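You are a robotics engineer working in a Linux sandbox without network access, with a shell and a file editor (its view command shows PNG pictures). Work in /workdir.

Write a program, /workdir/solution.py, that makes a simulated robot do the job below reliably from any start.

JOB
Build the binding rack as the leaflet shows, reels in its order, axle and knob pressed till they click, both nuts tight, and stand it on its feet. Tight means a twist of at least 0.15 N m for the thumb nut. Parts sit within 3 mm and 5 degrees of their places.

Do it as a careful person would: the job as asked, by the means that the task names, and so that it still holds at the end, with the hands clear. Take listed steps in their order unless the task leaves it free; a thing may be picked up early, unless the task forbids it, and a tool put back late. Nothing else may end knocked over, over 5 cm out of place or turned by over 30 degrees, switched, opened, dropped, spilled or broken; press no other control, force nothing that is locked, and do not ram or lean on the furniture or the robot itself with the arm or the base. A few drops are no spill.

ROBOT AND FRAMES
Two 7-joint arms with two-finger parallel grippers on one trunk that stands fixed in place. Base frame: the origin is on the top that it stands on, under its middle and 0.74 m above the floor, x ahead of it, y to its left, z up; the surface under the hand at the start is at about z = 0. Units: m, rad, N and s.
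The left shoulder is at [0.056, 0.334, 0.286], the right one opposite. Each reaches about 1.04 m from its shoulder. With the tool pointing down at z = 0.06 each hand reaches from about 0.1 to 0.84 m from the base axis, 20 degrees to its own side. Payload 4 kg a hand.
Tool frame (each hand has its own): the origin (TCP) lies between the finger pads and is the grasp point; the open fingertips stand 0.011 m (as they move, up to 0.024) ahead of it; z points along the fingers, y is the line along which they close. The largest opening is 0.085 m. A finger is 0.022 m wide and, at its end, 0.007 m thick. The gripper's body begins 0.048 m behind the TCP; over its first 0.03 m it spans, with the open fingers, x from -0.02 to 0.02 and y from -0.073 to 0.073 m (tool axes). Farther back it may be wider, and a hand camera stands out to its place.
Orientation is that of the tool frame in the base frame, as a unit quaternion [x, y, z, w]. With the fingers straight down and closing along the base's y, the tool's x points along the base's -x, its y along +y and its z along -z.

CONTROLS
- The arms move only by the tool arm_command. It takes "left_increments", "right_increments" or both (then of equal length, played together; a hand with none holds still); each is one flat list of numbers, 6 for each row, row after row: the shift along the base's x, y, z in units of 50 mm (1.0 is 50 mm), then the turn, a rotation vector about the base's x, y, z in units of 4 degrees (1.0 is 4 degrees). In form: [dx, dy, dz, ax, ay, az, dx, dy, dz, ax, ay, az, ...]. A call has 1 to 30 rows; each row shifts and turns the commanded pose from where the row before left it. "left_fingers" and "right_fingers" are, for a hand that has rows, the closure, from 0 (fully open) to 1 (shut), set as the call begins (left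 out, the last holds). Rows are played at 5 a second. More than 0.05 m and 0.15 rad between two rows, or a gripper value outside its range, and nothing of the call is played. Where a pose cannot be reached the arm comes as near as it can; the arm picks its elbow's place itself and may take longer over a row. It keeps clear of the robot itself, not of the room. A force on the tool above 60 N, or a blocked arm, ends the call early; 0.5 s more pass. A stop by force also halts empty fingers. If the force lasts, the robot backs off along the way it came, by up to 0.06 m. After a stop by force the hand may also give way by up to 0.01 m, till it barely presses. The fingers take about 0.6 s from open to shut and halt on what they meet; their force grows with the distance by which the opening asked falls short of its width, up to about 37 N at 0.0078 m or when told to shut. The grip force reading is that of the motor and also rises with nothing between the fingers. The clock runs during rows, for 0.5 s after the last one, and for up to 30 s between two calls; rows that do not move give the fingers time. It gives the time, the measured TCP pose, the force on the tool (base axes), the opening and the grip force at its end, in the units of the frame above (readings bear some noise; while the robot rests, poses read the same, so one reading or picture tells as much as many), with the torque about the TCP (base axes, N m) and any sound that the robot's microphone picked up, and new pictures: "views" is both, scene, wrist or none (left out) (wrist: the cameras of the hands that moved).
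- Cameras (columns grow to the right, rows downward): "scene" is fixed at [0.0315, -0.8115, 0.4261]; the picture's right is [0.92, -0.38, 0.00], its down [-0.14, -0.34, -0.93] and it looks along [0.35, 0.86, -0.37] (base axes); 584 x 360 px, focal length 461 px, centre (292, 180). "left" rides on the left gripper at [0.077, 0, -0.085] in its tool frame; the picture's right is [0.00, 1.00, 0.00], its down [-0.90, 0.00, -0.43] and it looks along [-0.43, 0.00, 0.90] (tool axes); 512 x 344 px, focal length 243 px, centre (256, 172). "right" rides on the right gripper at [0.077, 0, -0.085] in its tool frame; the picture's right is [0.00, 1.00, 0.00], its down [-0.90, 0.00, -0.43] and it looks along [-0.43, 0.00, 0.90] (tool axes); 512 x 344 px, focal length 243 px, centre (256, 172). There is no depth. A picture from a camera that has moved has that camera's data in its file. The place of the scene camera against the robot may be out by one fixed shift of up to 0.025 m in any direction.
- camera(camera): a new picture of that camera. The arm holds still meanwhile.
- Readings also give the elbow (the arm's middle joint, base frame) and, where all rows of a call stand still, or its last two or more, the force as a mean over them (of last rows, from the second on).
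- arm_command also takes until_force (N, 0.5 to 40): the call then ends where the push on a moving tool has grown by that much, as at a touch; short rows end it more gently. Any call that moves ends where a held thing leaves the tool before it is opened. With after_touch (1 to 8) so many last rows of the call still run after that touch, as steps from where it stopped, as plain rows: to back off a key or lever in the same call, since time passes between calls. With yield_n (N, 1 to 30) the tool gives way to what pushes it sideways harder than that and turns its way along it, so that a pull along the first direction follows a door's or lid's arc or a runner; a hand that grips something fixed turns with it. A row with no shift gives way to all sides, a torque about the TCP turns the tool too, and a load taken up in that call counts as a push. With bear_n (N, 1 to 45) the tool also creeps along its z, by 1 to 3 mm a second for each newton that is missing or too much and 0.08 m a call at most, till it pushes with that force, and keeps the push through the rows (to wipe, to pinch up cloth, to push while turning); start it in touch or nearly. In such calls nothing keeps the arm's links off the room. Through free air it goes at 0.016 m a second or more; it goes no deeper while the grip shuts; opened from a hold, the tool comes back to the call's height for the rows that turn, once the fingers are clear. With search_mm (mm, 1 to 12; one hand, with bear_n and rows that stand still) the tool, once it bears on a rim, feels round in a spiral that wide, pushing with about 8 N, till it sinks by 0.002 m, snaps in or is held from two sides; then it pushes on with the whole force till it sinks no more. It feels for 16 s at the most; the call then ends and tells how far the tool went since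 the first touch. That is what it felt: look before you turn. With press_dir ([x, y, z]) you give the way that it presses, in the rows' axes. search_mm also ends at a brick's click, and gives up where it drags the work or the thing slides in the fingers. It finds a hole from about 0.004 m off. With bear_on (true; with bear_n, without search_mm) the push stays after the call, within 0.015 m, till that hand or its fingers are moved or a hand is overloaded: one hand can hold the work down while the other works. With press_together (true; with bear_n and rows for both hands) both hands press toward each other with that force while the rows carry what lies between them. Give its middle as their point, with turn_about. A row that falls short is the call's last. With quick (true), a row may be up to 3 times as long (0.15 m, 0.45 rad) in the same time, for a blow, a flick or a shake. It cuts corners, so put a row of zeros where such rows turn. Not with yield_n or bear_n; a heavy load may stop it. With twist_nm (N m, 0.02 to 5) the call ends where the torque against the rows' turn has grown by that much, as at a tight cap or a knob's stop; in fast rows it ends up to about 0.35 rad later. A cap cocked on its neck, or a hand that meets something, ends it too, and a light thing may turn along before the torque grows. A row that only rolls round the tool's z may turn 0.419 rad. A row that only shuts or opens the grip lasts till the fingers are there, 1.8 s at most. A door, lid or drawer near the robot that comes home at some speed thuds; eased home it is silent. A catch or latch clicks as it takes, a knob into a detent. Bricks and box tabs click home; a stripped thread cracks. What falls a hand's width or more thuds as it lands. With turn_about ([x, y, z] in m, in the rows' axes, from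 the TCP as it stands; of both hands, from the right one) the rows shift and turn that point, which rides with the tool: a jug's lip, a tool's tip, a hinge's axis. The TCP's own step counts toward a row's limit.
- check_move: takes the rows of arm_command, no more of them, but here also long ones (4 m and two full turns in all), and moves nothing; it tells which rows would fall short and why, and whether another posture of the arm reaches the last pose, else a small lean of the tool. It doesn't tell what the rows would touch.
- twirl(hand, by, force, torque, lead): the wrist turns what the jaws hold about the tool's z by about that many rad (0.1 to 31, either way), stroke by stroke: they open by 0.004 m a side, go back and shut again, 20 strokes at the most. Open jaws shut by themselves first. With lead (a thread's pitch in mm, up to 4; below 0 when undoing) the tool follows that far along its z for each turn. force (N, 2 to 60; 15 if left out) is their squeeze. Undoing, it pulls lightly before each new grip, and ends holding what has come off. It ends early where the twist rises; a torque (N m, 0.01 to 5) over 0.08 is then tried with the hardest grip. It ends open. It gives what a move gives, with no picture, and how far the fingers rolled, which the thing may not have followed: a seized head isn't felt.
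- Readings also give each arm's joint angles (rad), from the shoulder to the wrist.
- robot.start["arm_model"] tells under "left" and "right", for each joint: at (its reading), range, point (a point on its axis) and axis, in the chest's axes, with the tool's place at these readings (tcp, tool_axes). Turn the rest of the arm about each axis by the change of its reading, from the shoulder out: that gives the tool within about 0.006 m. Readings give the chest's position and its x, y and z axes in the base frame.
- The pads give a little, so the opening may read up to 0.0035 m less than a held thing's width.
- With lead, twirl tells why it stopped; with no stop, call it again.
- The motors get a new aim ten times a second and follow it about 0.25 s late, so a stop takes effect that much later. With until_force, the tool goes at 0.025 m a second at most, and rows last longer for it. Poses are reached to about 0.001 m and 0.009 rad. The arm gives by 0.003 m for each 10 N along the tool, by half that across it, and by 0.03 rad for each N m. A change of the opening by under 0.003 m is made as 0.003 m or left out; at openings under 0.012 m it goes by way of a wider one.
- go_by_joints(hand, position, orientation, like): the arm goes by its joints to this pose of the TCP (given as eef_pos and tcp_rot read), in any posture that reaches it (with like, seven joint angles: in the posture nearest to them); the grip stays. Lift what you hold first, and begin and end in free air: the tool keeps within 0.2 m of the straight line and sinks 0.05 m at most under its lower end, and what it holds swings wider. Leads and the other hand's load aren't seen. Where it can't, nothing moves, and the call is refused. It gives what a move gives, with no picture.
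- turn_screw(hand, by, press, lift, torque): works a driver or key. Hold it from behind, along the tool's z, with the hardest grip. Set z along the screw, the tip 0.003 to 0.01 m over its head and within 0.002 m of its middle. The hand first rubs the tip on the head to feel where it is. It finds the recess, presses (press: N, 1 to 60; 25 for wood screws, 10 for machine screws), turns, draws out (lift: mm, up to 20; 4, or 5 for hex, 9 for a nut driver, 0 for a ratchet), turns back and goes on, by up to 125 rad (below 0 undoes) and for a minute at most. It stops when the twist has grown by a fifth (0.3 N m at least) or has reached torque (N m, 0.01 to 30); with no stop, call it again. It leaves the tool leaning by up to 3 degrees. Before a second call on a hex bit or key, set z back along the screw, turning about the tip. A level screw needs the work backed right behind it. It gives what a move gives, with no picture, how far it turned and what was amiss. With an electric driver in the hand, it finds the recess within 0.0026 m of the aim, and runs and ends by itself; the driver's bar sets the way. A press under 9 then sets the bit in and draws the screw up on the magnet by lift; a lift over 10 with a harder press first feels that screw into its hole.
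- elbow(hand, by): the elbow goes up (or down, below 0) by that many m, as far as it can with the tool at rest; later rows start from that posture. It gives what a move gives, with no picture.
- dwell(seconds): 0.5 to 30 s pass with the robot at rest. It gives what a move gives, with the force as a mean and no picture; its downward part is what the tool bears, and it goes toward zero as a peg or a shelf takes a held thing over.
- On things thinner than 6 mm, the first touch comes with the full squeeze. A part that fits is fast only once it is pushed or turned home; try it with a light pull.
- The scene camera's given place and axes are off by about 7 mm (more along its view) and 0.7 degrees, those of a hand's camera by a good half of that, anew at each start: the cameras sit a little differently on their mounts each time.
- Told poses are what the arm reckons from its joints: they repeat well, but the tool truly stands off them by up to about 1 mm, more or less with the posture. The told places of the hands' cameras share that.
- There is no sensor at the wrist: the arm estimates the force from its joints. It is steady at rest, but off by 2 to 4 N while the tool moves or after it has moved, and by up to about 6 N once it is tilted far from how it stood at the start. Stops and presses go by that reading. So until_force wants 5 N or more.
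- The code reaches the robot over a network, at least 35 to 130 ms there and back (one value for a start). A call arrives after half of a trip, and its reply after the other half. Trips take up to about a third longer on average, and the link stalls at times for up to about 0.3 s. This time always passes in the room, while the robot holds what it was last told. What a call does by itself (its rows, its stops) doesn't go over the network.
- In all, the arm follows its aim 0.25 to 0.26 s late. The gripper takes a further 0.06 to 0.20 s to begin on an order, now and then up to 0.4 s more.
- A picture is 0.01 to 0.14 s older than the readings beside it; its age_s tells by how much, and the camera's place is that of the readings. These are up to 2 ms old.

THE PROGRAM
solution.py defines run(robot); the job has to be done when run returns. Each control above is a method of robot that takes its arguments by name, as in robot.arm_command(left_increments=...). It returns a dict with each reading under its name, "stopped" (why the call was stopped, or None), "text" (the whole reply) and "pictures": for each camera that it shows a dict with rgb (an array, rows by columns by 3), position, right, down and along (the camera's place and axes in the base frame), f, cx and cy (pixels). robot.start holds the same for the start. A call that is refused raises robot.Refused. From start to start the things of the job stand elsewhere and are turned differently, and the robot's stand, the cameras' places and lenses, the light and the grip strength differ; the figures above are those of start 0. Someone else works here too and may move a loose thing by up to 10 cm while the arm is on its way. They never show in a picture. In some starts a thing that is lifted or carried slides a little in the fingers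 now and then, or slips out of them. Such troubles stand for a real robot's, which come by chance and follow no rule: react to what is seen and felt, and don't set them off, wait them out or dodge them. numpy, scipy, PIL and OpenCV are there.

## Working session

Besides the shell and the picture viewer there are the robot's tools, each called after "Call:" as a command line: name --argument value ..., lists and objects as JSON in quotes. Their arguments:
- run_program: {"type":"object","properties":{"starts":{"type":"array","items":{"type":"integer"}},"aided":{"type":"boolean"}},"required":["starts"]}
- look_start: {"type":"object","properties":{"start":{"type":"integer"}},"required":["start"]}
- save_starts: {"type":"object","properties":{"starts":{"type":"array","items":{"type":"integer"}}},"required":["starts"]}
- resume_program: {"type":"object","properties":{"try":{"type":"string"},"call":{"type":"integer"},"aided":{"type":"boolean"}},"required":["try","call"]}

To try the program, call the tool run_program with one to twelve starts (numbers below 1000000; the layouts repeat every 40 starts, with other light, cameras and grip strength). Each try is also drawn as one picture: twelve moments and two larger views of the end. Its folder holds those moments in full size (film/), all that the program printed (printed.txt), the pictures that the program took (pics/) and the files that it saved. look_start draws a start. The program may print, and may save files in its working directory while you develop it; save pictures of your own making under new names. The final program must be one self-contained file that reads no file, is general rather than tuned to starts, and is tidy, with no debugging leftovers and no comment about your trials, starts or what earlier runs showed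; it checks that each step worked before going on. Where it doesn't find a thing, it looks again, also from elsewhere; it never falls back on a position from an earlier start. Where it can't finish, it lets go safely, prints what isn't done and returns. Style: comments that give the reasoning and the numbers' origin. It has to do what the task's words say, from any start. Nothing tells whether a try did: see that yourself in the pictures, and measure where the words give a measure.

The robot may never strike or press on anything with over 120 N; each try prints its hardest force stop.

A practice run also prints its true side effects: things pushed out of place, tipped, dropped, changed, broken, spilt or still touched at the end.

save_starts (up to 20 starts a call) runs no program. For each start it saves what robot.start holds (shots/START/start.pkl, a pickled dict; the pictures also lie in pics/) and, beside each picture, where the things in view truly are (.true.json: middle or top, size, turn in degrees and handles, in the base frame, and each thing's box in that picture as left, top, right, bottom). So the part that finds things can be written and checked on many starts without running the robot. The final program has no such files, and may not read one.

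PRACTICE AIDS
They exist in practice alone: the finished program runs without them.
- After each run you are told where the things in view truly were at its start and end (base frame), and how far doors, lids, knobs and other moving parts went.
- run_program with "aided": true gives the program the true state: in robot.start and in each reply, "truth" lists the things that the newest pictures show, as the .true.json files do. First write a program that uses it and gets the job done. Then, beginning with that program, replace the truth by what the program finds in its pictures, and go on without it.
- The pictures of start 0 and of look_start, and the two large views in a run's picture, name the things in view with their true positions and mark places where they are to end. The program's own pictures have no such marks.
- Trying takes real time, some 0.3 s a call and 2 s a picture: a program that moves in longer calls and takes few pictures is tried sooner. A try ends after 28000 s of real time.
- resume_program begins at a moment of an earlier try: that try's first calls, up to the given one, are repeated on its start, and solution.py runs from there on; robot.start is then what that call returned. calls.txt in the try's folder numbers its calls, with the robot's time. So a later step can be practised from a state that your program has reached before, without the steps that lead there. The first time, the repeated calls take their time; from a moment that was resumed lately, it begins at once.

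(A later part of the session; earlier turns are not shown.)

```bash
cd /workdir && cat runs/021_start2/dev.txt | cut -c1-200 | head -120
```

```text
  624 t837 r22 arm_c l 6  [0.3544 0.1328 0.2391] F [0.8 1.3 0.7] w 0.0239  
HOP [-1.3 -0.2  0. ] [-1.1  0.3 -2.2]
True
  625 t838 r41 arm_c l 6 {'until_force': 7.0} [0.3541 0.133  0.2356] F [ 1.2 -0.2  1.3] w 0.0239  ["stopped in row 4 (left hand): the force on the tool changed by as much as was asked; the commanded p
TRUE [('frame', [0.395, 0.081, 0.107], -90.0, 0), ('b nut', [0.354, 0.133, 0.215], 22.0, 0)]
  628 t840 r64 arm_c l 1 {'left_fingers': 0.54} [0.3542 0.1329 0.2356] F [ 1.5 -0.8  1.1] w 0.0393  
TRUE [('frame', [0.395, 0.081, 0.107], -90.0, 0), ('b nut', [0.354, 0.133, 0.215], 22.0, 0)]
  631 t843 r66 arm_c l 3  [0.3538 0.1327 0.2358] F [ 1.   0.5 -0.2] w 0.0393  
  roll 0.4 [ 0.33   0.209 -0.312  1.88   0.079  1.066  0.518] T [0.0, 0.05, 0.23] None
sign 1.0
  632 t846 r69 arm_c l 9  [0.354  0.1323 0.2354] F [ 1.   0.2 -0.6] w 0.0393  
  roll -2.718 [ 1.635  0.665  1.681  1.918 -0.675  1.368 -1.292] T [0.07, 0.06, 0.3] None
  633 t847 r69 arm_c l 3  [0.3542 0.1334 0.2364] F [ 0.5 -0.3 -0.9] w 0.0393  
  635 t849 r79 arm_c l 1 {'left_fingers': 1.0} [0.3544 0.1335 0.2364] F [ 0.5 -0.5 -1. ] w 0.0239  
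  637 t854 r164 arm_c l 14 {'twist_nm': 0.25} [0.3538 0.1334 0.2355] F [0.1 1.5 1.3] w 0.0239  
  roll 4.5 [-0.361  0.808 -1.679  1.871  0.813  1.433  1.468] T [-0.14, 0.08, 0.12] None
TRUE [('frame', [0.395, 0.08, 0.107], -91.0, 0), ('b nut', [0.354, 0.133, 0.214], 123.0, 0)]
## ckpt 639 stroke
  640 t856 r185 arm_c l 1 {'left_fingers': 0.53} [0.3538 0.1334 0.2344] F [ 0.6  0.4 -0.3] w 0.0403  
  641 t860 r187 arm_c l 14  [0.3548 0.1331 0.2348] F [ 1.1  0.1 -0.4] w 0.04  
  roll -4.5 [ 1.639  0.658  1.684  1.93  -0.681  1.353 -1.285] T [0.04, 0.08, 0.19] None
TRUE [('frame', [0.395, 0.08, 0.107], -91.0, 0), ('b nut', [0.354, 0.133, 0.214], 123.0, 0)]
  644 t862 r189 arm_c l 3  [0.3537 0.1333 0.2355] F [ 1.  -0.7 -1.9] w 0.04  
  646 t864 r198 arm_c l 1 {'left_fingers': 1.0} [0.3538 0.1333 0.2355] F [ 1.3 -1.  -1.6] w 0.0255  
  648 t870 r298 arm_c l 14 {'twist_nm': 0.25} [0.3533 0.1336 0.2347] F [-1.2  2.1  1.1] w 0.0255  
  roll 4.5 [-0.36   0.815 -1.688  1.876  0.822  1.438  1.459] T [-0.1, -0.22, 0.12] None
TRUE [('frame', [0.393, 0.08, 0.107], -92.0, 0), ('b nut', [0.354, 0.133, 0.213], -136.0, 0)]
## ckpt 650 stroke
  651 t872 r317 arm_c l 1 {'left_fingers': 0.53} [0.3531 0.1334 0.2335] F [-0.9  1.  -0.5] w 0.0403  
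  652 t876 r320 arm_c l 14  [0.3538 0.1331 0.234 ] F [ 0.2  0.1 -0.6] w 0.0403  
  roll -4.5 [ 1.649  0.648  1.674  1.932 -0.667  1.337 -1.299] T [0.07, 0.09, 0.21] None
TRUE [('frame', [0.393, 0.08, 0.107], -92.0, 0), ('b nut', [0.354, 0.133, 0.213], -136.0, 0)]
  655 t878 r321 arm_c l 3  [0.354  0.1333 0.234 ] F [ 0.4  0.2 -0.2] w 0.0403  
  657 t880 r323 arm_c l 2  [0.354  0.1332 0.2358] F [ 0.7  0.1 -0.5] w 0.0403  
  659 t882 r324 arm_c l 2  [0.354  0.1325 0.2344] F [0.7 0.  0.1] w 0.0403  
  661 t884 r325 arm_c l 2  [0.3542 0.1332 0.235 ] F [0.6 0.1 0.2] w 0.0403  
  662 t885 r334 arm_c l 1 {'left_fingers': 1.0} [0.3542 0.1333 0.235 ] F [0.7 0.4 0.2] w 0.026  
  664 t891 r449 arm_c l 14 {'twist_nm': 0.25} [0.355  0.1336 0.2341] F [-0.7 -1.1  1. ] w 0.026  
  roll 4.5 [-0.349  0.841 -1.702  1.868  0.838  1.464  1.442] T [0.36, 0.0, 0.34] None
TRUE [('frame', [0.394, 0.08, 0.107], -92.0, 0), ('b nut', [0.355, 0.133, 0.213], -34.0, 0)]
## ckpt 666 stroke
  667 t893 r468 arm_c l 1 {'left_fingers': 0.53} [0.3548 0.1331 0.233 ] F [ 0.4 -1.2 -0.8] w 0.04  
  668 t898 r471 arm_c l 14  [0.3541 0.1328 0.2341] F [ 1.2 -0.2  0. ] w 0.04  
  roll -4.5 [ 1.641  0.648  1.667  1.927 -0.667  1.344 -1.302] T [0.23, 0.22, 0.1] None
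TRUE [('frame', [0.394, 0.08, 0.107], -92.0, 0), ('b nut', [0.355, 0.133, 0.213], -34.0, 0)]
  671 t900 r472 arm_c l 3  [0.354  0.1329 0.234 ] F [ 1.1 -0.2  0. ] w 0.04  
  673 t902 r482 arm_c l 1 {'left_fingers': 1.0} [0.3541 0.133  0.2341] F [ 1.1 -0.6  0.3] w 0.0252  
  675 t907 r570 arm_c l 14 {'twist_nm': 0.25} [0.3544 0.1337 0.2329] F [0.7 2.9 0.9] w 0.0239  
  roll 4.5 [-0.351  0.84  -1.696  1.869  0.833  1.459  1.447] T [-0.16, 0.11, 0.27] None
TRUE [('frame', [0.392, 0.079, 0.107], -93.0, 0), ('b nut', [0.354, 0.133, 0.212], 78.0, 0)]
## ckpt 677 stroke
  678 t909 r591 arm_c l 1 {'left_fingers': 0.53} [0.3544 0.1335 0.2317] F [ 1.   0.6 -0.7] w 0.04  
  679 t913 r594 arm_c l 14  [0.3542 0.1332 0.2321] F [ 0.2  0.4 -0.2] w 0.04  
  roll -4.5 [ 1.63   0.667  1.681  1.93  -0.688  1.36  -1.281] T [0.05, -0.02, 0.24] None
TRUE [('frame', [0.393, 0.079, 0.107], -93.0, 0), ('b nut', [0.354, 0.133, 0.212], 78.0, 0)]
  682 t915 r595 arm_c l 3  [0.3542 0.1329 0.2333] F [ 0.5  0.5 -0.4] w 0.04  
  684 t917 r602 arm_c l 1 {'left_fingers': 1.0} [0.3543 0.133  0.2333] F [ 1.6  0.9 -0.5] w 0.0255  
  686 t922 r680 arm_c l 14 {'twist_nm': 0.25} [0.3552 0.1335 0.2325] F [1.  2.1 0.4] w 0.0255  
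  roll 4.5 [-0.349  0.841 -1.696  1.869  0.838  1.461  1.449] T [0.05, 0.02, 0.21] None
TRUE [('frame', [0.392, 0.079, 0.107], -94.0, 0), ('b nut', [0.355, 0.133, 0.211], 179.0, 0)]
## ckpt 688 stroke
  689 t924 r698 arm_c l 1 {'left_fingers': 0.53} [0.355  0.1324 0.2324] F [ 1.1  0.8 -0.2] w 0.0403  
  690 t928 r701 arm_c l 14  [0.3549 0.1322 0.2319] F [ 0.4 -1.7 -1.3] w 0.0403  
  roll -4.5 [ 1.635  0.663  1.676  1.929 -0.682  1.351 -1.288] T [0.47, -0.1, 0.2] None
TRUE [('frame', [0.392, 0.078, 0.107], -94.0, 0), ('b nut', [0.355, 0.133, 0.211], 179.0, 0)]
  693 t930 r703 arm_c l 3  [0.3536 0.1337 0.2327] F [ 0.3 -1.5 -1.4] w 0.0403  
  695 t932 r704 arm_c l 2  [0.3541 0.1328 0.2326] F [-0.1 -1.  -0.9] w 0.0403  
  697 t934 r713 arm_c l 1 {'left_fingers': 1.0} [0.3542 0.1328 0.2326] F [ 0.8 -0.9 -0.8] w 0.026  
  699 t939 r792 arm_c l 14 {'twist_nm': 0.25} [0.3543 0.1334 0.2317] F [0.  1.4 0.3] w 0.026  
  roll 4.5 [-0.354  0.834 -1.693  1.876  0.833  1.447  1.454] T [-0.08, 0.25, 0.14] None
TRUE [('frame', [0.39, 0.077, 0.107], -96.0, 0), ('b nut', [0.354, 0.133, 0.211], -79.0, 0)]
## ckpt 701 stroke
  702 t941 r810 arm_c l 1 {'left_fingers': 0.53} [0.354  0.1325 0.2319] F [0.9 1.2 0.2] w 0.04  
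  703 t946 r813 arm_c l 14  [0.3543 0.1331 0.2309] F [ 0.4 -0.6 -0.3] w 0.04  
  roll -4.5 [ 1.634  0.667  1.681  1.936 -0.689  1.351 -1.271] T [0.1, 0.03, 0.16] None
TRUE [('frame', [0.39, 0.077, 0.107], -96.0, 0), ('b nut', [0.354, 0.133, 0.211], -79.0, 0)]
  706 t948 r815 arm_c l 3  [0.354  0.1328 0.2321] F [ 0.2 -0.5 -0.9] w 0.04  
  708 t949 r823 arm_c l 1 {'left_fingers': 1.0} [0.354 0.133 0.232] F [ 1.6  0.6 -0.6] w 0.0252  
  710 t954 r890 arm_c l 14 {'twist_nm': 0.25} [0.3549 0.1337 0.2311] F [1.2 1.6 1.4] w 0.0239  
  roll 4.5 [-0.342  0.848 -1.696  1.869  0.843  1.468  1.433] T [0.12, 0.18, 0.19] None
TRUE [('frame', [0.388, 0.077, 0.108], -97.0, 0), ('b nut', [0.354, 0.133, 0.21], 33.0, 0)]
## ckpt 712 stroke
  713 t956 r912 arm_c l 1 {'left_fingers': 0.53} [0.3543 0.1327 0.231 ] F [ 1.3 -0.6 -0.5] w 0.04  
  714 t961 r915 arm_c l 14  [0.3543 0.1327 0.2306] F [0.9 0.4 0. ] w 0.04  
  roll -4.5 [ 1.634  0.675  1.681  1.932 -0.688  1.356 -1.278] T [0.08, 0.14, 0.3] None
TRUE [('frame', [0.388, 0.077, 0.107], -97.0, 0), ('b nut', [0.354, 0.134, 0.21], 33.0, 0)]
  717 t963 r917 arm_c l 3  [0.3542 0.1329 0.2315] F [ 1.2  0.6 -0.6] w 0.04  
  719 t965 r925 arm_c l 1 {'left_fingers': 1.0} [0.3542 0.1329 0.2315] F [ 1.3  0.6 -0.5] w 0.0255  
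  721 t970 r992 arm_c l 14 {'twist_nm': 0.25} [0.3537 0.133  0.2305] F [1.2 1.6 1.3] w 0.0252  
  roll 4.5 [-0.337  0.862 -1.705  1.868  0.846  1.478  1.426] T [-0.06, 0.09, 0.1] None
TRUE [('frame', [0.386, 0.076, 0.107], -98.0, 0), ('b nut', [0.353, 0.133, 0.209], 133.0, 0)]
## ckpt 723 stroke
  724 t972 r1009 arm_c l 1 {'left_fingers': 0.53} [0.3539 0.1329 0.2293] F [ 0.9 -0.3 -0.6] w 0.0403  
  725 t976 r1012 arm_c l 14  [0.3541 0.1331 0.2298] F [ 1.3 -0.4 -2.4] w 0.0403  
  roll -4.5 [ 1.632  0.674  1.677  1.932 -0.688  1.354 -1.279] T [0.14, 0.18, 0.28] None
TRUE [('frame', [0.386, 0.076, 0.107], -98.0, 0), ('b nut', [0.353, 0.133, 0.209], 133.0, 0)]
  728 t978 r1014 arm_c l 3  [0.3542 0.1328 0.2307] F [ 1.3 -0.6 -2.9] w 0.0403  
  730 t980 r1022 arm_c l 1 {'left_fingers': 1.0} [0.3543 0.1329 0.2308] F [ 1.2 -0.5 -2.2] w 0.026  
  732 t985 r1097 arm_c l 14 {'twist_nm': 0.25} [0.3539 0.1331 0.2304] F [0.  2.1 2.5] w 0.026  
  roll 4.5 [-0.342  0.855 -1.709  1.878  0.853  1.468  1.428] T [-0.26, 0.05, 0.11] None
TRUE [('frame', [0.293, 0.159, 0.107], 118.0, 0), ('b nut', [0.354, 0.133, 0.209], -125.0, 0)]
## ckpt 734 stroke
  735 t987 r1109 arm_c l 1 {'left_fingers': 0.53} [0.3539 0.1333 0.2294] F [0.9 1.3 0.1] w 0.04  
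  736 t991 r1112 arm_c l 14  [0.354  0.1331 0.229 ] F [ 0.6 -1.2 -0.4] w 0.04  
  roll -4.5 [ 1.637  0.654  1.665  1.941 -0.679  1.332 -1.29 ] T [0.25, 0.11, 0.21] None
TRUE [('frame', [0.293, 0.159, 0.107], 118.0, 0), ('b nut', [0.354, 0.133, 0.209], -125.0, 0)]
  739 t993 r1113 arm_c l 3  [0.3539 0.1331 0.2299] F [ 0.9 -1.  -1.4] w 0.04  
  741 t995 r1120 arm_c l 1 {'left_fingers': 1.0} [0.3538 0.133  0.2299] F [-0.2 -1.1 -1. ] w 0.0252  
  743 t1002 r1214 arm_c l 14 {'twist_nm': 0.25} [0.3547 0.1329 0.2291] F [3.5 2.3 1.8] w 0.0239  
  roll 4.5 [-0.339  0.864 -1.719  1.887  0.871  1.473  1.405] T [-0.21, 0.25, 0.3] None
TRUE [('frame', [0.367, 0.068, 0.107], -118.0, 0), ('b nut', [0.355, 0.133, 0.209], -13.0, 0)]
## ckpt 745 stroke
  746 t1004 r1226 arm_c l 1 {'left_fingers': 0.53} [0.3544 0.1328 0.228 ] F [ 1.9  0.3 -0.6] w 0.04  
  747 t1008 r1229 arm_c l 14  [0.3546 0.133  0.2281] F [ 1.3 -0.5 -1.1] w 0.04  
  roll -4.5 [ 1.658  0.623  1.642  1.951 -0.651  1.285 -1.328] T [0.18, 0.13, 0.18] None
TRUE [('frame', [0.367, 0.068, 0.107], -118.0, 0), ('b nut', [0.355, 0.133, 0.209], -13.0, 0)]
  750 t1010 r1231 arm_c l 3  [0.3541 0.133  0.2297] F [ 1.  -0.1 -1.2] w 0.04  
  752 t1012 r1236 arm_c l 1 {'left_fingers': 1.0} [0.354  0.1331 0.2299] F [ 1.1  0.4 -0.7] w 0.0255  
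  754 t1018 r1336 arm_c l 14 {'twist_nm': 0.25} [0.3534 0.1329 0.2296] F [1.  2.3 3.3] w 0.0255  
  roll 4.5 [-0.361  0.742 -1.597  1.881  0.766  1.358  1.529] T [-0.11, 0.18, 0.3] None
```

```bash
cd /workdir && for s in 10 11 12; do echo "--- $s"; n=$(grep -n "PRINT Mishap: the fingers did not close" runs/025_start$s/dev.txt | head -1 | cut -d: -f1); sed -n "$((n-14)),$((n+34))p" runs/025_start$s/dev.txt | cut -c1-200 | sed -e 's/arm_c //'; done
```

```text
--- 10
## ckpt 79 step 1
  80 t155 r172 go_by l   [ 0.1569 -0.0978  0.2638] F [ 0.5 -0.8 -0.7] w 0.0237 dq 0.01 
  81 t158 r174 go_by l   [0.3655 0.1463 0.3686] F [ 0.5 -0.9 -0.9] w 0.0237 dq 0.04 
  82 t161 r176 go_by l   [0.3008 0.3948 0.4502] F [ 0.5  0.5 -0.4] w 0.0237 dq 0.06 
  83 t163 r177 r 1 {'right_fingers': 0.56} [ 0.2369 -0.5067  0.4498] F [ 1.   1.  -0.6] w 0.0377  
  84 t165 r179 go_by r   [ 0.278  -0.2577  0.1576] F [ 0.7 -0.2 -1.1] w 0.0377 dq 0.00 
== take spacer [ 0.2443 -0.238  -0.    ] right lean 38 side -30 cost 0.19
    measure v86 spacer True 25/1.00 25/1.00 25/1.00 moved [-0.  -0.3 -0. ] turn [-0. -0. -0.] est-true [ 0.3 -0.3 -0. ] tilt 0
  87 t168 r181 r 7  [ 0.2515 -0.242   0.0727] F [ 1.7  0.4 -1.1] w 0.0377  
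    measure v89 spacer True 25/1.00 25/1.00 25/1.00 moved [ 0.2  0.  -0. ] turn [-0. -0. -0.] est-true [ 0.6 -0.3 -0. ] tilt 0
  90 t170 r184 r 4  [ 0.2514 -0.2427  0.0399] F [ 3.3  0.3 -1.4] w 0.0377  
  91 t172 r185 r 6 {'until_force': 10.0} [ 0.2518 -0.2421  0.0281] F [ 2.6  0.8 -0.8] w 0.0377  
  92 t173 r186 r 3  [ 0.252  -0.2423  0.0278] F [ 2.6  1.  -0.7] w 0.0377  
  94 t175 r188 r 1 {'right_fingers': 1.0} [ 0.2519 -0.2423  0.0277] F [ 2.6  1.1 -0.7] w 0.0  
PRINT Mishap: the fingers did not close on the spacer
  95 t176 r189 r 1 {'right_fingers': 0.56} [ 0.2519 -0.2423  0.0277] F [ 2.6  1.1 -0.7] w 0.0369  
  96 t178 r190 r 6  [ 0.2516 -0.2424  0.0727] F [-0.7  1.2 -2.4] w 0.0369  
  97 t180 r191 r 7  [ 0.2783 -0.2578  0.1582] F [-1.3 -1.  -2.9] w 0.0369  
== find spacer [ 0.2446 -0.2383 -0.    ] 1
  98 t181 r192 r 1 {'right_fingers': 0.0} [ 0.2782 -0.2578  0.1581] F [-1.3 -1.  -2.8] w 0.0853  
  99 t183 r194 go_by r   [ 0.3137 -0.2384  0.2413] F [ 0.6  0.  -1.9] w 0.0853 dq 0.08 
    OFF v101 spacer ring [0.175, -0.21, 0.005] tilt 0 nearest spacer [ 70. -28.  -0.]  lost
  102 t187 r197 go_by r   [ 0.2795 -0.2984  0.2419] F [ 0.9  1.9 -1.2] w 0.0853 dq 0.02 
    OFF v104 spacer ring [0.175, -0.21, 0.005] tilt 0 nearest spacer [ 70. -28.  -0.]  lost
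  105 t193 r202 go_by r   [ 0.2892 -0.2472  0.2882] F [-0.1  0.5 -1.9] w 0.0853 dq 0.08 
  106 t196 r204 go_by r   [ 0.2444 -0.1685  0.242 ] F [ 1.   0.2 -0.5] w 0.0853 dq 0.08 
    OFF v108 spacer ring [0.175, -0.21, 0.005] tilt 0 nearest spacer [ 70. -28.  -0.]  lost
    find -> [ 0.3454 -0.1851 -0.    ]  None est-true [ 0.4  0.9 -0. ] tilt 0 cpu 1
## ckpt 108 step 1
  109 t199 r209 r 1 {'right_fingers': 0.56} [ 0.2446 -0.1686  0.2419] F [ 1.1  0.3 -0.5] w 0.0372  
  110 t201 r210 go_by r   [ 0.3148 -0.2525  0.2233] F [ 3.9  0.6 -1.8] w 0.0372 dq 0.02 
  111 t202 r211 go_by r   [ 0.3282 -0.256   0.158 ] F [ 1.7 -0.8  0.2] w 0.0372 dq 0.01 
== take spacer [ 0.3178 -0.2939 -0.    ] right lean 38 side 75 cost 0.15
    OFF v113 spacer ring [0.175, -0.21, 0.005] tilt 0 nearest spacer [145.  77.   0.]  
    measure v113 spacer True 25/1.00 25/1.00 25/1.00 moved [-0.4  0.5 -0. ] turn [ 0. -0.  0.] est-true [ 0.4  0.6 -0. ] tilt 0
  114 t205 r214 r 7  [ 0.3191 -0.2856  0.0723] F [-0.1  2.8  1.3] w 0.0372  
    OFF v116 spacer ring [0.175, -0.21, 0.005] tilt 0 nearest spacer [145.  77.   0.]  
    measure v116 spacer True 25/0.96 25/0.96 25/0.96 moved [-0.1  0.  -0. ] turn [ 0. -0.  0.] est-true [ 0.2  0.6 -0. ] tilt 0
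  117 t207 r216 r 4  [ 0.3194 -0.2853  0.04  ] F [ 2.5  0.9 -0.3] w 0.0372  
  118 t209 r217 r 6 {'until_force': 10.0} [ 0.3196 -0.2854  0.0279] F [ 1.6  0.4 -1.2] w 0.0372  
  119 t210 r218 r 3  [ 0.3196 -0.2854  0.028 ] F [ 2.   0.9 -1. ] w 0.0372  
  121 t212 r220 r 1 {'right_fingers': 1.0} [ 0.3195 -0.2854  0.0279] F [ 2.   0.9 -0.9] w 0.0221  
  122 t214 r223 r 6  [ 0.319  -0.285   0.0724] F [ 0.2  1.6 -1.4] w 0.0221  
  123 t216 r226 r 7  [ 0.3284 -0.2563  0.1583] F [ 1.   0.3 -1.4] w 0.0221  
## ckpt 123 lower 1
  124 t218 r229 go_by r   [ 0.2709 -0.0905  0.2787] F [ 2.3  1.  -2.7] w 0.0221 dq 0.03 
  125 t220 r231 go_by r   [ 0.1441 -0.0217  0.2799] F [ 2.3  0.6 -0.2] w 0.0221 dq 0.04 
    OFF v127 spacer ring [0.175, -0.21, 0.005] tilt 0 nearest spacer [145.  77.   0.]  
    measure_hold v127 spacer None 17/1.00 17/1.00 17/1.00 17/1.00 17/1.00 17/0.71 moved [ 0.1  0.1 -0.2] turn [ 0.1 -0.   0. ] est-true [-0.2  1.2 -0.3] tilt 0
--- 11
  57 t126 r135 l 4  [ 0.3606 -0.0236  0.2186] F [-0.6  0.3 -1.2] w 0.0237  
## ckpt 57 step 1
  58 t129 r138 go_by l   [0.3502 0.0859 0.3829] F [ 0.4  1.1 -3.2] w 0.0237 dq 0.01 
  59 t132 r140 go_by l   [0.3009 0.3949 0.4503] F [-0.3  1.   0.2] w 0.0237 dq 0.01 
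  60 t134 r141 r 1 {'right_fingers': 0.56} [ 0.2367 -0.5068  0.4496] F [1.6 1.  0.2] w 0.0377  
  61 t137 r143 go_by r   [ 0.3589 -0.2026  0.1575] F [0.  0.5 0.7] w 0.0377 dq 0.01 
== take spacer [ 0.32   -0.2032  0.    ] right lean 38 side -0 cost 0.20
    measure v63 spacer True 25/0.84 25/0.84 25/0.84 moved [-0.7  0.3 -0. ] turn [ 0. -0.  0.] est-true [-0.7 -0.9  0. ] tilt 0
  64 t140 r146 r 7  [ 0.3273 -0.2026  0.0725] F [1.5 0.8 0.8] w 0.0377  
    measure v66 spacer True 25/0.96 25/0.96 25/0.96 moved [-0.   0.1 -0. ] turn [-0. -0.  0.] est-true [-0.8 -0.8  0. ] tilt 0
  67 t142 r148 r 4  [ 0.3277 -0.203   0.0397] F [ 1.9  1.7 -0.3] w 0.0377  
  68 t144 r149 r 5 {'until_force': 10.0} [ 0.3275 -0.203   0.0284] F [ 2.   1.9 -0.8] w 0.0377  
  69 t145 r150 r 3  [ 0.3274 -0.2029  0.0275] F [ 1.5  1.6 -0.6] w 0.0377  
  71 t147 r152 r 1 {'right_fingers': 1.0} [ 0.3274 -0.2028  0.0272] F [ 0.9  1.3 -0.2] w 0.0  
PRINT Mishap: the fingers did not close on the spacer
  72 t148 r153 r 1 {'right_fingers': 0.56} [ 0.3274 -0.2029  0.0272] F [ 0.9  1.3 -0.2] w 0.0366  
  73 t150 r154 r 6  [ 0.3276 -0.2028  0.073 ] F [1.9 1.1 0.8] w 0.0366  
  74 t152 r156 r 7  [ 0.3592 -0.203   0.1583] F [-0.8  1.9 -0.6] w 0.0366  
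== find spacer [ 0.3192 -0.2028  0.    ] 1
  75 t153 r157 r 1 {'right_fingers': 0.0} [ 0.359  -0.2029  0.1581] F [-1.2  2.4 -0.2] w 0.0851  
  76 t156 r158 go_by r   [ 0.3884 -0.2028  0.2425] F [0.5 0.4 1.7] w 0.0851 dq 0.02 
    OFF v78 spacer ring [0.359, -0.15, 0.005] tilt 0 nearest spacer [-40. -53.   0.]  lost
  79 t160 r162 go_by r   [ 0.354  -0.2631  0.242 ] F [ 0.9  2.3 -1. ] w 0.0851 dq 0.08 
    OFF v81 spacer ring [0.359, -0.15, 0.005] tilt 0 nearest spacer [-40. -53.   0.]  lost
  82 t168 r167 go_by r   [ 0.3186 -0.1335  0.2417] F [ 1.4 -0.1 -1. ] w 0.0851 dq 0.01 
    OFF v84 spacer ring [0.359, -0.15, 0.005] tilt 0 nearest spacer [-40. -53.   0.]  lost
    find -> [ 0.3585 -0.1508 -0.    ]  None est-true [-0.5 -0.8 -0. ] tilt 0 cpu 1
## ckpt 84 step 1
  85 t174 r174 go_by r   [ 0.2365 -0.5072  0.4503] F [2.  1.1 0.1] w 0.0851 dq 0.01 
  86 t175 r175 l 1 {'left_fingers': 0.56} [0.3012 0.3947 0.4502] F [-0.4  0.8  0. ] w 0.0377  
  87 t178 r176 go_by l   [0.2429 0.1402 0.1575] F [ 3.1  1.1 -1.2] w 0.0377 dq 0.01 
== take spacer [0.2094 0.1207 0.    ] left lean 38 side 30 cost 0.19
    measure v89 spacer True 25/1.00 25/1.00 25/1.00 moved [-0.5  0.6  0. ] turn [ 0. -0.  0.] est-true [-0.2 -0.7  0. ] tilt 0
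  90 t181 r179 l 7  [0.2153 0.1248 0.073 ] F [ 0.   0.5 -0.4] w 0.0377  
    measure v92 spacer True 25/1.00 25/1.00 25/1.00 moved [ 0.2  0.2 -0. ] turn [ 0. -0.  0.] est-true [ 0.1 -0.5  0. ] tilt 0
  93 t183 r181 l 4  [0.2162 0.1257 0.0397] F [-0.3  0.4 -2.1] w 0.0377  
  94 t185 r182 l 5 {'until_force': 10.0} [0.2161 0.1263 0.0279] F [-1.1 -0.8  0.7] w 0.0377  
  95 t186 r183 l 3  [0.217  0.1257 0.0282] F [-0.8 -0.5 -0.3] w 0.0377  
  97 t188 r184 l 2  [0.2155 0.1253 0.0281] F [-0.2 -0.1 -0.6] w 0.0377  
  99 t190 r186 l 2  [0.2163 0.1262 0.0276] F [ 0.6 -1.  -0.7] w 0.0377  
  101 t192 r188 l 1 {'left_fingers': 1.0} [0.2162 0.1262 0.0277] F [ 0.6 -1.  -0.8] w 0.0237  
  102 t194 r190 l 6  [0.2161 0.1263 0.0733] F [ 0.3  1.  -1.5] w 0.0237  
  103 t196 r193 l 7  [0.244  0.1402 0.1571] F [ 0.3 -2.3 -0.1] w 0.0237  
## ckpt 103 lower 1
  104 t198 r196 go_by l   [0.4072 0.0446 0.2796] F [ 0.6  0.2 -1.9] w 0.0237 dq 0.00 
    measure_hold v106 spacer None 19/0.95 19/0.95 19/0.95 19/0.95 17/0.94 17/0.94 moved [-0.2  0.   0.1] turn [-0.1  0.1 -0. ] est-true [ 0.4 -0.6 -0.1] tilt 0
    measure v106 frame True 133/0.94 133/0.95 133/0.95 moved [0.8 1.  0. ] turn [-0.  -0.   0.2] est-true [ 0.1 -0.6  0.5] tilt 0 dyaw -0.3
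  107 t201 r201 l 6  [ 0.3666 -0.015   0.2545] F [ 1.6  0.6 -0.3] w 0.0237  
  108 t202 r203 l 3  [ 0.3672 -0.0149  0.2481] F [ 0.5  1.3 -0.7] w 0.0237  
--- 12
  56 t116 r127 l 5  [0.426  0.1786 0.1935] F [-1.   0.2 -0.8] w 0.0244  
  57 t118 r128 l 4  [0.4264 0.1774 0.2197] F [-0.5  0.6 -0.6] w 0.0244  
## ckpt 57 step 1
  58 t120 r131 l 1 {'left_fingers': 0.56} [0.4264 0.1774 0.2193] F [-0.6  0.8 -0.6] w 0.0376  
  59 t122 r132 go_by l   [0.4076 0.1088 0.3172] F [-0.4  0.2 -0.6] w 0.0376 dq 0.03 
  60 t125 r134 go_by l   [0.2233 0.0284 0.1576] F [-0.5  2.4 -2.3] w 0.0376 dq 0.03 
== take spacer [ 0.2234  0.0675 -0.    ] left lean 38 side -90 cost 0.23
    measure v62 spacer True 25/1.00 25/1.00 25/1.00 moved [-0.1  0.3 -0. ] turn [-0. -0. -0.] est-true [-0.7 -0.2 -0. ] tilt 0
  63 t128 r137 l 7  [0.2232 0.0602 0.0731] F [-0.9  1.1 -0.4] w 0.0376  
    measure v65 spacer True 25/1.00 25/1.00 25/1.00 moved [ 0.   0.2 -0. ] turn [-0. -0. -0.] est-true [-0.6 -0.1 -0. ] tilt 0
  66 t130 r140 l 4  [0.2231 0.0593 0.0399] F [-0.6  1.2 -0.7] w 0.0376  
  67 t132 r141 l 6 {'until_force': 10.0} [0.2233 0.0592 0.0276] F [-1.   1.8 -1.1] w 0.0376  
  68 t134 r142 l 3  [0.2228 0.0597 0.0278] F [-0.9  2.1 -1.1] w 0.0376  
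  70 t136 r144 l 1 {'left_fingers': 1.0} [0.2228 0.0596 0.0279] F [-0.9  2.1 -0.9] w 0.0  
PRINT Mishap: the fingers did not close on the spacer
  71 t137 r145 l 1 {'left_fingers': 0.56} [0.2228 0.0596 0.0278] F [-0.8  2.1 -1. ] w 0.0368  
  72 t139 r146 l 6  [0.2237 0.0594 0.0731] F [-1.7  1.7 -2.9] w 0.0368  
  73 t141 r147 l 7  [0.2226 0.0284 0.1582] F [-1.7  1.9 -1.5] w 0.0368  
== find spacer [ 0.2234  0.0679 -0.    ] 1
  74 t142 r148 l 1 {'left_fingers': 0.0} [0.2228 0.0287 0.1578] F [-1.8  1.7 -1.6] w 0.0852  
  75 t144 r150 go_by l   [0.2582 0.0077 0.2419] F [ 0.   0.7 -0.9] w 0.0852 dq 0.03 
    OFF v77 spacer ring [0.156, 0.072, 0.005] tilt 0 nearest spacer [67. -4. -0.]  lost
  78 t148 r153 go_by l   [0.1888 0.0072 0.242 ] F [ 1.   0.  -0.3] w 0.0852 dq 0.01 
    OFF v80 spacer ring [0.156, 0.072, 0.005] tilt 0 nearest spacer [67. -4. -0.]  lost
  81 t153 r157 go_by l   [0.1536 0.0677 0.2417] F [ 0.7 -0.2 -1.1] w 0.0852 dq 0.12 
    OFF v83 spacer ring [0.156, 0.072, 0.005] tilt 0 nearest spacer [67. -4. -0.]  lost
    find -> [0.1558 0.0726 0.    ]  None est-true [-0.2  0.6  0. ] tilt 0 cpu 1
## ckpt 83 step 1
  84 t157 r162 l 1 {'left_fingers': 0.56} [0.1536 0.0677 0.2417] F [ 0.7  0.  -1.2] w 0.0376  
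  85 t164 r167 go_by l   [0.1894 0.0534 0.158 ] F [-0.5  2.  -1.3] w 0.0376 dq 0.01 
== take spacer [0.1558 0.0726 0.    ] left lean 38 side -30 cost 0.45
    measure v87 spacer True 25/1.00 25/1.00 25/1.00 moved [ 0.2 -0.5 -0. ] turn [-0. -0.  0.] est-true [-0.   0.1  0. ] tilt 0
  88 t167 r170 l 7  [0.1632 0.0675 0.0728] F [-1.3  2.2  0.9] w 0.0376  
    measure v90 spacer True 25/1.00 25/1.00 25/1.00 moved [-0.2  0.3 -0. ] turn [-0. -0. -0.] est-true [-0.2  0.4  0. ] tilt 0
  91 t170 r172 l 4  [0.1631 0.0682 0.0394] F [-1.6  1.7  0.3] w 0.0376  
  92 t171 r174 l 5 {'until_force': 10.0} [0.1631 0.0685 0.0283] F [-0.5  1.5 -0.4] w 0.0376  
  93 t172 r174 l 3  [0.1631 0.0685 0.0283] F [-0.6  1.4 -0.4] w 0.0376  
  95 t174 r177 l 1 {'left_fingers': 1.0} [0.163  0.0681 0.0278] F [-0.5  1.7  0. ] w 0.0224  
  96 t176 r179 l 6  [0.1631 0.068  0.0732] F [-0.1  1.4 -0.7] w 0.0224  
  97 t178 r182 l 7  [0.1896 0.0533 0.1578] F [-1.   2.4  0.5] w 0.0224  
## ckpt 97 lower 1
  98 t181 r186 go_by l   [0.3838 0.1215 0.2978] F [-0.5  0.5 -0.9] w 0.0224 dq 0.01 
  99 t183 r189 go_by l   [0.4652 0.2503 0.2799] F [ 0.7 -0.2  0.6] w 0.0224 dq 0.00 
    measure_hold v101 spacer None 17/0.94 17/0.94 17/0.94 17/0.94 17/0.94 17/0.94 moved [ 0.1 -0.2  0.3] turn [-0.1  0.1  0. ] est-true [-0.9 -1.5 -0.4] tilt 1
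    measure v101 frame True 141/0.88 141/0.88 141/0.88 moved [1.1 1.5 0. ] turn [ 0.  -0.   0.3] est-true [0.7 0.1 0.5] tilt 0 dyaw 0.2
  102 t186 r194 l 6  [0.4311 0.1873 0.2543] F [0.8 1.1 0.9] w 0.0224  
  103 t187 r196 l 3  [0.431  0.1867 0.2473] F [0.2 1.1 0.9] w 0.0224  
  105 t194 r207 l 30 {'until_force': 7.0} [0.4307 0.1866 0.1024] F [ 1.  -0.6  0.2] w 0.0224  
  106 t198 r212 l 15 {'until_force': 7.0} [0.4306 0.187  0.0442] F [ 1.5 -0.8  1.2] w 0.022  ["stopped in row 14 (left hand): the force on the tool changed by as much as was asked; the commanded
```

```bash
cd /workdir && n=$(grep -n "PRINT Mishap: the spacer slipped" runs/025_start4/dev.txt | head -1 | cut -d: -f1); sed -n "$((n-12)),\$p" runs/025_start4/dev.txt | cut -c1-250 | sed -e 's/arm_c //' | grep -v "^  [0-9]* t[0-9]* r[0-9]* [lr] [0-9]*  .* w [0-9.]*  $"
```

```text
    measure v238 spacer True 25/1.00 25/1.00 25/1.00 moved [ 0.4 -0.4  0. ] turn [-0. -0. -0.] est-true [ 0.6 -0.1 -0. ] tilt 0
    measure v241 spacer True 25/1.00 25/1.00 25/1.00 moved [ 0.  -0.2  0. ] turn [ 0. -0.  0.] est-true [ 0.6 -0.3 -0. ] tilt 0
  243 t409 r485 l 5 {'until_force': 10.0} [ 0.1225 -0.1479  0.0284] F [ 2.6 -1.8  2. ] w 0.0368  
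  246 t412 r488 l 1 {'left_fingers': 1.0} [ 0.1231 -0.1481  0.0281] F [ 2.4 -1.8  1.1] w 0.0224  
## ckpt 248 lower 7
  249 t418 r497 go_by l   [0.3951 0.0885 0.2725] F [ 1.6 -1.1  2.1] w 0.0224 dq 0.00 
  250 t419 r499 go_by l   [0.422  0.154  0.2762] F [ 1.8 -1.7 -2.4] w 0.0 dq 0.20 ['heard: thud', 'stopped (left hand): the held thing left the tool; the commanded pose is now the measured one']
PRINT Mishap: the spacer slipped out of the left hand
== find spacer [0.4153 0.1481 0.2481] 0
  251 t421 r500 l 1 {'left_fingers': 0.0} [0.4214 0.1519 0.2756] F [ 1.9 -0.2 -0.7] w 0.0852  
  252 t423 r502 go_by l   [0.4847 0.1482 0.2416] F [ 0.3 -0.8 -0.3] w 0.0852 dq 0.01 
    OFF v254 spacer ring [0.498, 0.211, 0.011] tilt 90 nearest spacer [-115.  -33.   11.]  lost
  255 t427 r505 go_by l   [0.4501 0.088  0.2417] F [-1.   0.9 -1.4] w 0.0852 dq 0.02 
    OFF v257 spacer ring [0.498, 0.211, 0.011] tilt 90 nearest spacer [-115.  -33.   11.]  lost
  258 t431 r508 go_by l   [0.3806 0.0876 0.2415] F [ 0.7  1.6 -1.8] w 0.0852 dq 0.00 
    OFF v260 spacer ring [0.498, 0.211, 0.011] tilt 90 nearest spacer [-115.  -33.   11.]  lost
    find -> [0.5028 0.2141 0.0115] fallen None est-true [0.6 0.4 0.5] tilt 90 cpu 0
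## ckpt 260 step 7
  261 t436 r512 go_by l   [0.4017 0.354  0.3535] F [-0.8 -0.5 -2.3] w 0.0852 dq 0.10 
  262 t439 r514 go_by l   [0.2367 0.5063 0.45  ] F [-1.4 -1.  -0.5] w 0.0852 dq 0.09 
  263 t440 r515 r 1 {'right_fingers': 0.56} [ 0.237  -0.5071  0.4502] F [0.8 3.  1.5] w 0.0368  
  264 t443 r517 go_by r   [ 0.3691 -0.3381  0.1574] F [-1.7  3.1  0.7] w 0.0368 dq 0.01 
== take spacer [ 0.3305 -0.3386  0.    ] right lean 38 side 0 cost 0.19
    measure v266 spacer True 25/1.00 25/1.00 25/1.00 moved [-0.3 -0.4  0. ] turn [ 0. -0. -0.] est-true [-0.9  0.1  0. ] tilt 0
    measure v269 spacer True 25/1.00 25/1.00 25/1.00 moved [-0.2 -0.3  0. ] turn [-0. -0. -0.] est-true [-1.1 -0.2  0. ] tilt 0
  271 t450 r522 r 5 {'until_force': 10.0} [ 0.3385 -0.3395  0.0285] F [-3.8  3.5  1.5] w 0.0368  
  274 t452 r525 r 1 {'right_fingers': 1.0} [ 0.3382 -0.3397  0.0275] F [-0.3  2.6  1. ] w 0.0241  
## ckpt 276 lower 7
  277 t461 r535 go_by r   [0.4415 0.1215 0.2793] F [-0.9  1.   0.1] w 0.0241 dq 0.02 
    measure_hold v279 spacer None 19/0.95 19/0.95 19/0.95 19/0.95 19/0.79 19/0.79 moved [-0.1  0.1  0.3] turn [0.1 0.1 0. ] est-true [-0.2 -0.6  0. ] tilt 0
    measure v279 frame True 139/0.81 139/0.81 139/0.82 moved [ 0.8 -0.4 -0. ] turn [ 0.   0.  -0.9] est-true [ 1.  -0.9  0.5] tilt 0 dyaw 0.1
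  283 t470 r560 r 21 {'until_force': 7.0} [0.39   0.1714 0.1639] F [-1.   2.6  1.8] w 0.0241  ["stopped in row 21 (right hand): the force on the tool changed by as much as was asked; the commanded pose now lies on the row's line, as far along a
    lower -> spacer off seat [ 0.3  0.2 -0.3] cpu 0
  284 t471 r565 r 1 {'right_fingers': 0.55} [0.3899 0.1714 0.1638] F [-1.   2.9  0.9] w 0.038  
## ckpt 286 step 8
  287 t478 r570 go_by r   [ 0.477  -0.2454  0.3943] F [0.8 1.1 0.3] w 0.038 dq 0.02 
  288 t481 r572 go_by r   [ 0.236  -0.5072  0.4501] F [ 2.2  1.7 -0.1] w 0.038 dq 0.02 
  289 t482 r573 l 1 {'left_fingers': 0.18} [0.2369 0.5061 0.45  ] F [-1.3 -1.  -0.7] w 0.0705  
  290 t484 r575 go_by l   [0.4483 0.1914 0.374 ] F [ 1.3 -1.5 -2. ] w 0.0705 dq 0.01 
  291 t487 r576 go_by l   [ 0.3413 -0.1117  0.1574] F [ 0.9 -0.6 -0.1] w 0.0705 dq 0.03 
== take purple reel [ 0.3163 -0.1374  0.    ] left lean 38 side 45 cost 0.87
    measure v293 purple reel True 40/0.95 40/0.95 40/0.95 moved [ 0.3 -0.3 -0. ] turn [ 0. -0. -0.] est-true [0.6 0.4 0. ] tilt 0
    measure v296 purple reel True 40/0.95 40/0.97 40/0.97 moved [-0.3 -0.3 -0. ] turn [-0.  0.  0.] est-true [0.3 0.1 0. ] tilt 0
  298 t493 r581 l 5 {'until_force': 10.0} [ 0.3205 -0.1334  0.0279] F [3.6 0.  0.9] w 0.0705  
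  301 t497 r584 l 1 {'left_fingers': 1.0} [ 0.3207 -0.1344  0.0274] F [ 2.6  0.3 -0.2] w 0.0553  
  303 t500 r588 l 7  [ 0.3413 -0.1119  0.1558] F [ 1.4 -0.8 -1.5] w 0.0104  ['heard: thud', 'stopped in row 7 (left hand): the held thing left the tool; the commanded pose is now the measured one']
PRINT Mishap: the purple reel slipped out of the left hand
  304 t502 r589 l 1 {'left_fingers': 0.18} [ 0.3414 -0.112   0.1561] F [ 2.7 -1.  -1.4] w 0.0699  
== find purple reel [ 0.3369 -0.1152  0.1284] 0
  306 t506 r592 go_by l   [0.4173 0.3387 0.416 ] F [ 0.8 -0.7 -4.1] w 0.0699 dq 0.05 
  307 t508 r594 go_by l   [0.2361 0.5067 0.4497] F [ 0.9 -1.9 -0.2] w 0.0699 dq 0.06 
  308 t509 r594 r 1 {'right_fingers': 0.0} [ 0.2367 -0.5069  0.4499] F [ 2.   1.5 -0.7] w 0.0852  
  309 t512 r596 go_by r   [ 0.4082 -0.3389  0.3632] F [2.2 2.5 1.8] w 0.0852 dq 0.06 
  310 t514 r597 go_by r   [ 0.3965 -0.0805  0.2411] F [1.4 2.5 1. ] w 0.0852 dq 0.02 
    OFF v312 binding reel [0.319, -0.173, 0.015] tilt 0 nearest purple reel [ 18.  58. 128.]  lost
  313 t518 r601 go_by r   [ 0.3367 -0.0456  0.2412] F [2.6 2.6 0.9] w 0.0852 dq 0.02 
    OFF v315 binding reel [0.319, -0.173, 0.015] tilt 0 nearest purple reel [ 18.  58. 128.]  lost
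  316 t523 r604 go_by r   [ 0.2766 -0.0803  0.2417] F [2.  2.3 0.7] w 0.0852 dq 0.11 
    OFF v318 binding reel [0.319, -0.173, 0.015] tilt 0 nearest purple reel [ 18.  58. 128.]  lost
    find -> [ 0.3193 -0.1744  0.    ]  None est-true [ 0.3 -1.4  0. ] tilt 0 cpu 0
## ckpt 318 step 8
  319 t528 r608 go_by r   [ 0.3658 -0.3086  0.3528] F [ 3.   3.7 -1.2] w 0.0852 dq 0.03 
  320 t531 r610 go_by r   [ 0.2368 -0.5068  0.4497] F [ 3.1  4.4 -1. ] w 0.0852 dq 0.03 
  321 t534 r612 go_by l   [0.4723 0.236  0.3258] F [0.6 0.1 0.6] w 0.0699 dq 0.00 
  322 t537 r614 go_by l   [ 0.3449 -0.149   0.1578] F [1.3 0.  3. ] w 0.0699 dq 0.03 
== take purple reel [ 0.3193 -0.1744  0.    ] left lean 38 side 45 cost 1.04
    measure v324 purple reel True 40/1.00 40/1.00 40/1.00 moved [ 0.2  0.9 -0. ] turn [ 0. -0.  0.] est-true [ 0.6 -0.5  0. ] tilt 0
    measure v327 purple reel True 40/0.90 40/0.90 40/0.90 moved [-0.3 -0.2 -0. ] turn [-0.  0.  0.] est-true [ 0.3 -0.7  0. ] tilt 0
  329 t543 r619 l 5 {'until_force': 10.0} [ 0.3227 -0.1699  0.028 ] F [ 2.2  0.1 -1. ] w 0.0699  
  332 t547 r622 l 1 {'left_fingers': 1.0} [ 0.3237 -0.1694  0.0282] F [ 0.2 -0.1  0. ] w 0.0543  
## ckpt 334 lower 8
  335 t552 r630 go_by l   [0.4365 0.0613 0.2752] F [ 1.1 -2.8 -0.8] w 0.0543 dq 0.00 
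  336 t554 r633 go_by l   [0.4395 0.2352 0.2804] F [ 2.6 -2.5 -1.2] w 0.0543 dq 0.00 
    measure_hold v338 purple reel None 33/1.00 33/1.00 33/1.00 33/0.97 33/0.97 33/0.97 moved [-0.2 -0.2  0.4] turn [-0.1  0.1  0. ] est-true [-0.2 -0.6  0.7] tilt 0
    measure v338 frame True 151/0.81 151/0.82 151/0.82 moved [ 0.2  1.1 -0. ] turn [ 0.   0.  -0.2] est-true [1.2 0.2 0.5] tilt 0 dyaw -0.1
  346 t566 r668 l 19 {'until_force': 7.0} [0.388  0.1829 0.1745] F [ 2.4 -2.1  1.7] w 0.0543  ["stopped in row 18 (left hand): the force on the tool changed by as much as was asked; the commanded pose now lies on the row's line, as far along as
    lower -> purple reel off seat [-0.7  0.1 -0.3] cpu 0
  347 t567 r672 l 1 {'left_fingers': 0.2} [0.388  0.1829 0.1744] F [ 2.5 -2.3  0.8] w 0.0684  
## ckpt 349 step 9
== make_room ['spacer', 'frame']
  350 t587 r699 go_by l   [0.2365 0.5067 0.45  ] F [-1.2 -3.4 -1.7] w 0.0684 dq 0.04 
  351 t588 r699 r 1 {'right_fingers': 0.41} [ 0.2367 -0.5067  0.4496] F [ 2.9  4.5 -0.8] w 0.0501  
  352 t592 r702 go_by r   [ 0.4162 -0.2681  0.3747] F [ 0.3 -0.9 -0.6] w 0.0501 dq 0.07 
  353 t595 r704 go_by r   [0.2721 0.0698 0.2638] F [0.8 2.9 1.2] w 0.0501 dq 0.01 
  354 t598 r706 go_by r   [0.2347 0.1397 0.1138] F [ 7.2  1.2 -1. ] w 0.0501 dq 0.01 
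== reach_round right lean 38 [-0.0676 -0.074   0.0277] cost 1.94 route 4 frame [ 0.3842  0.1782 -0.    ] yaw -14
    measure v356 frame True 144/0.77 144/0.77 144/0.77 moved [ 1.  -0.8  0. ] turn [ 0.  -0.   0.4] est-true [ 2.1 -0.7  0.5] tilt 0 dyaw 0.2
  358 t603 r711 r 14 {'until_force': 10.0} [0.3017 0.1219 0.028 ] F [2.7 3.6 0.9] w 0.0501  
  361 t606 r718 r 1 {'right_fingers': 1.0} [0.3017 0.122  0.028 ] F [2.5 4.2 1.6] w 0.036  
  363 t613 r768 r 5 {'until_force': 10.0} [0.1734 0.1571 0.0283] F [5.5 3.7 1.1] w 0.036  ["stopped in row 5 (right hand): the force on the tool changed by as much as was asked; the commanded pose now lies on the row's line, as far along as t"]
  364 t614 r772 r 1 {'right_fingers': 0.41} [0.1736 0.1568 0.027 ] F [5.2 3.3 1.1] w 0.0504  
    measure v367 frame True 142/0.82 142/0.82 142/0.82 moved [ 1.8 -0.7  0. ] turn [ 0.  -0.  -0.7] est-true [ 2.4 -0.   0.5] tilt 0 dyaw -0.2
    make_room -> cpu 13
PRINT Mishap: the right arm found no way back
## ckpt 367 step 9
PRINT Mishap: the right arm found no way back
## ckpt 367 step 9
PRINT Mishap: the right arm found no way back
## ckpt 367 step 9
PRINT Mishap: the right arm found no way back
## ckpt 367 step 9
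PRINT Mishap: the right arm found no way back
## ckpt 367 step 9
PRINT Mishap: the right arm found no way back
## ckpt 367 step 9
PRINT Mishap: the right arm found no way back
## ckpt 367 step 9
PRINT Mishap: the right arm found no way back
PRINT Stopped: that did not get better with more tries. Not done: spacer, sleeve, sleeve, sleeve, sleeve, cheek, nut, nut, knob, standing the rack up
real 777 s, cpu 36 s
```

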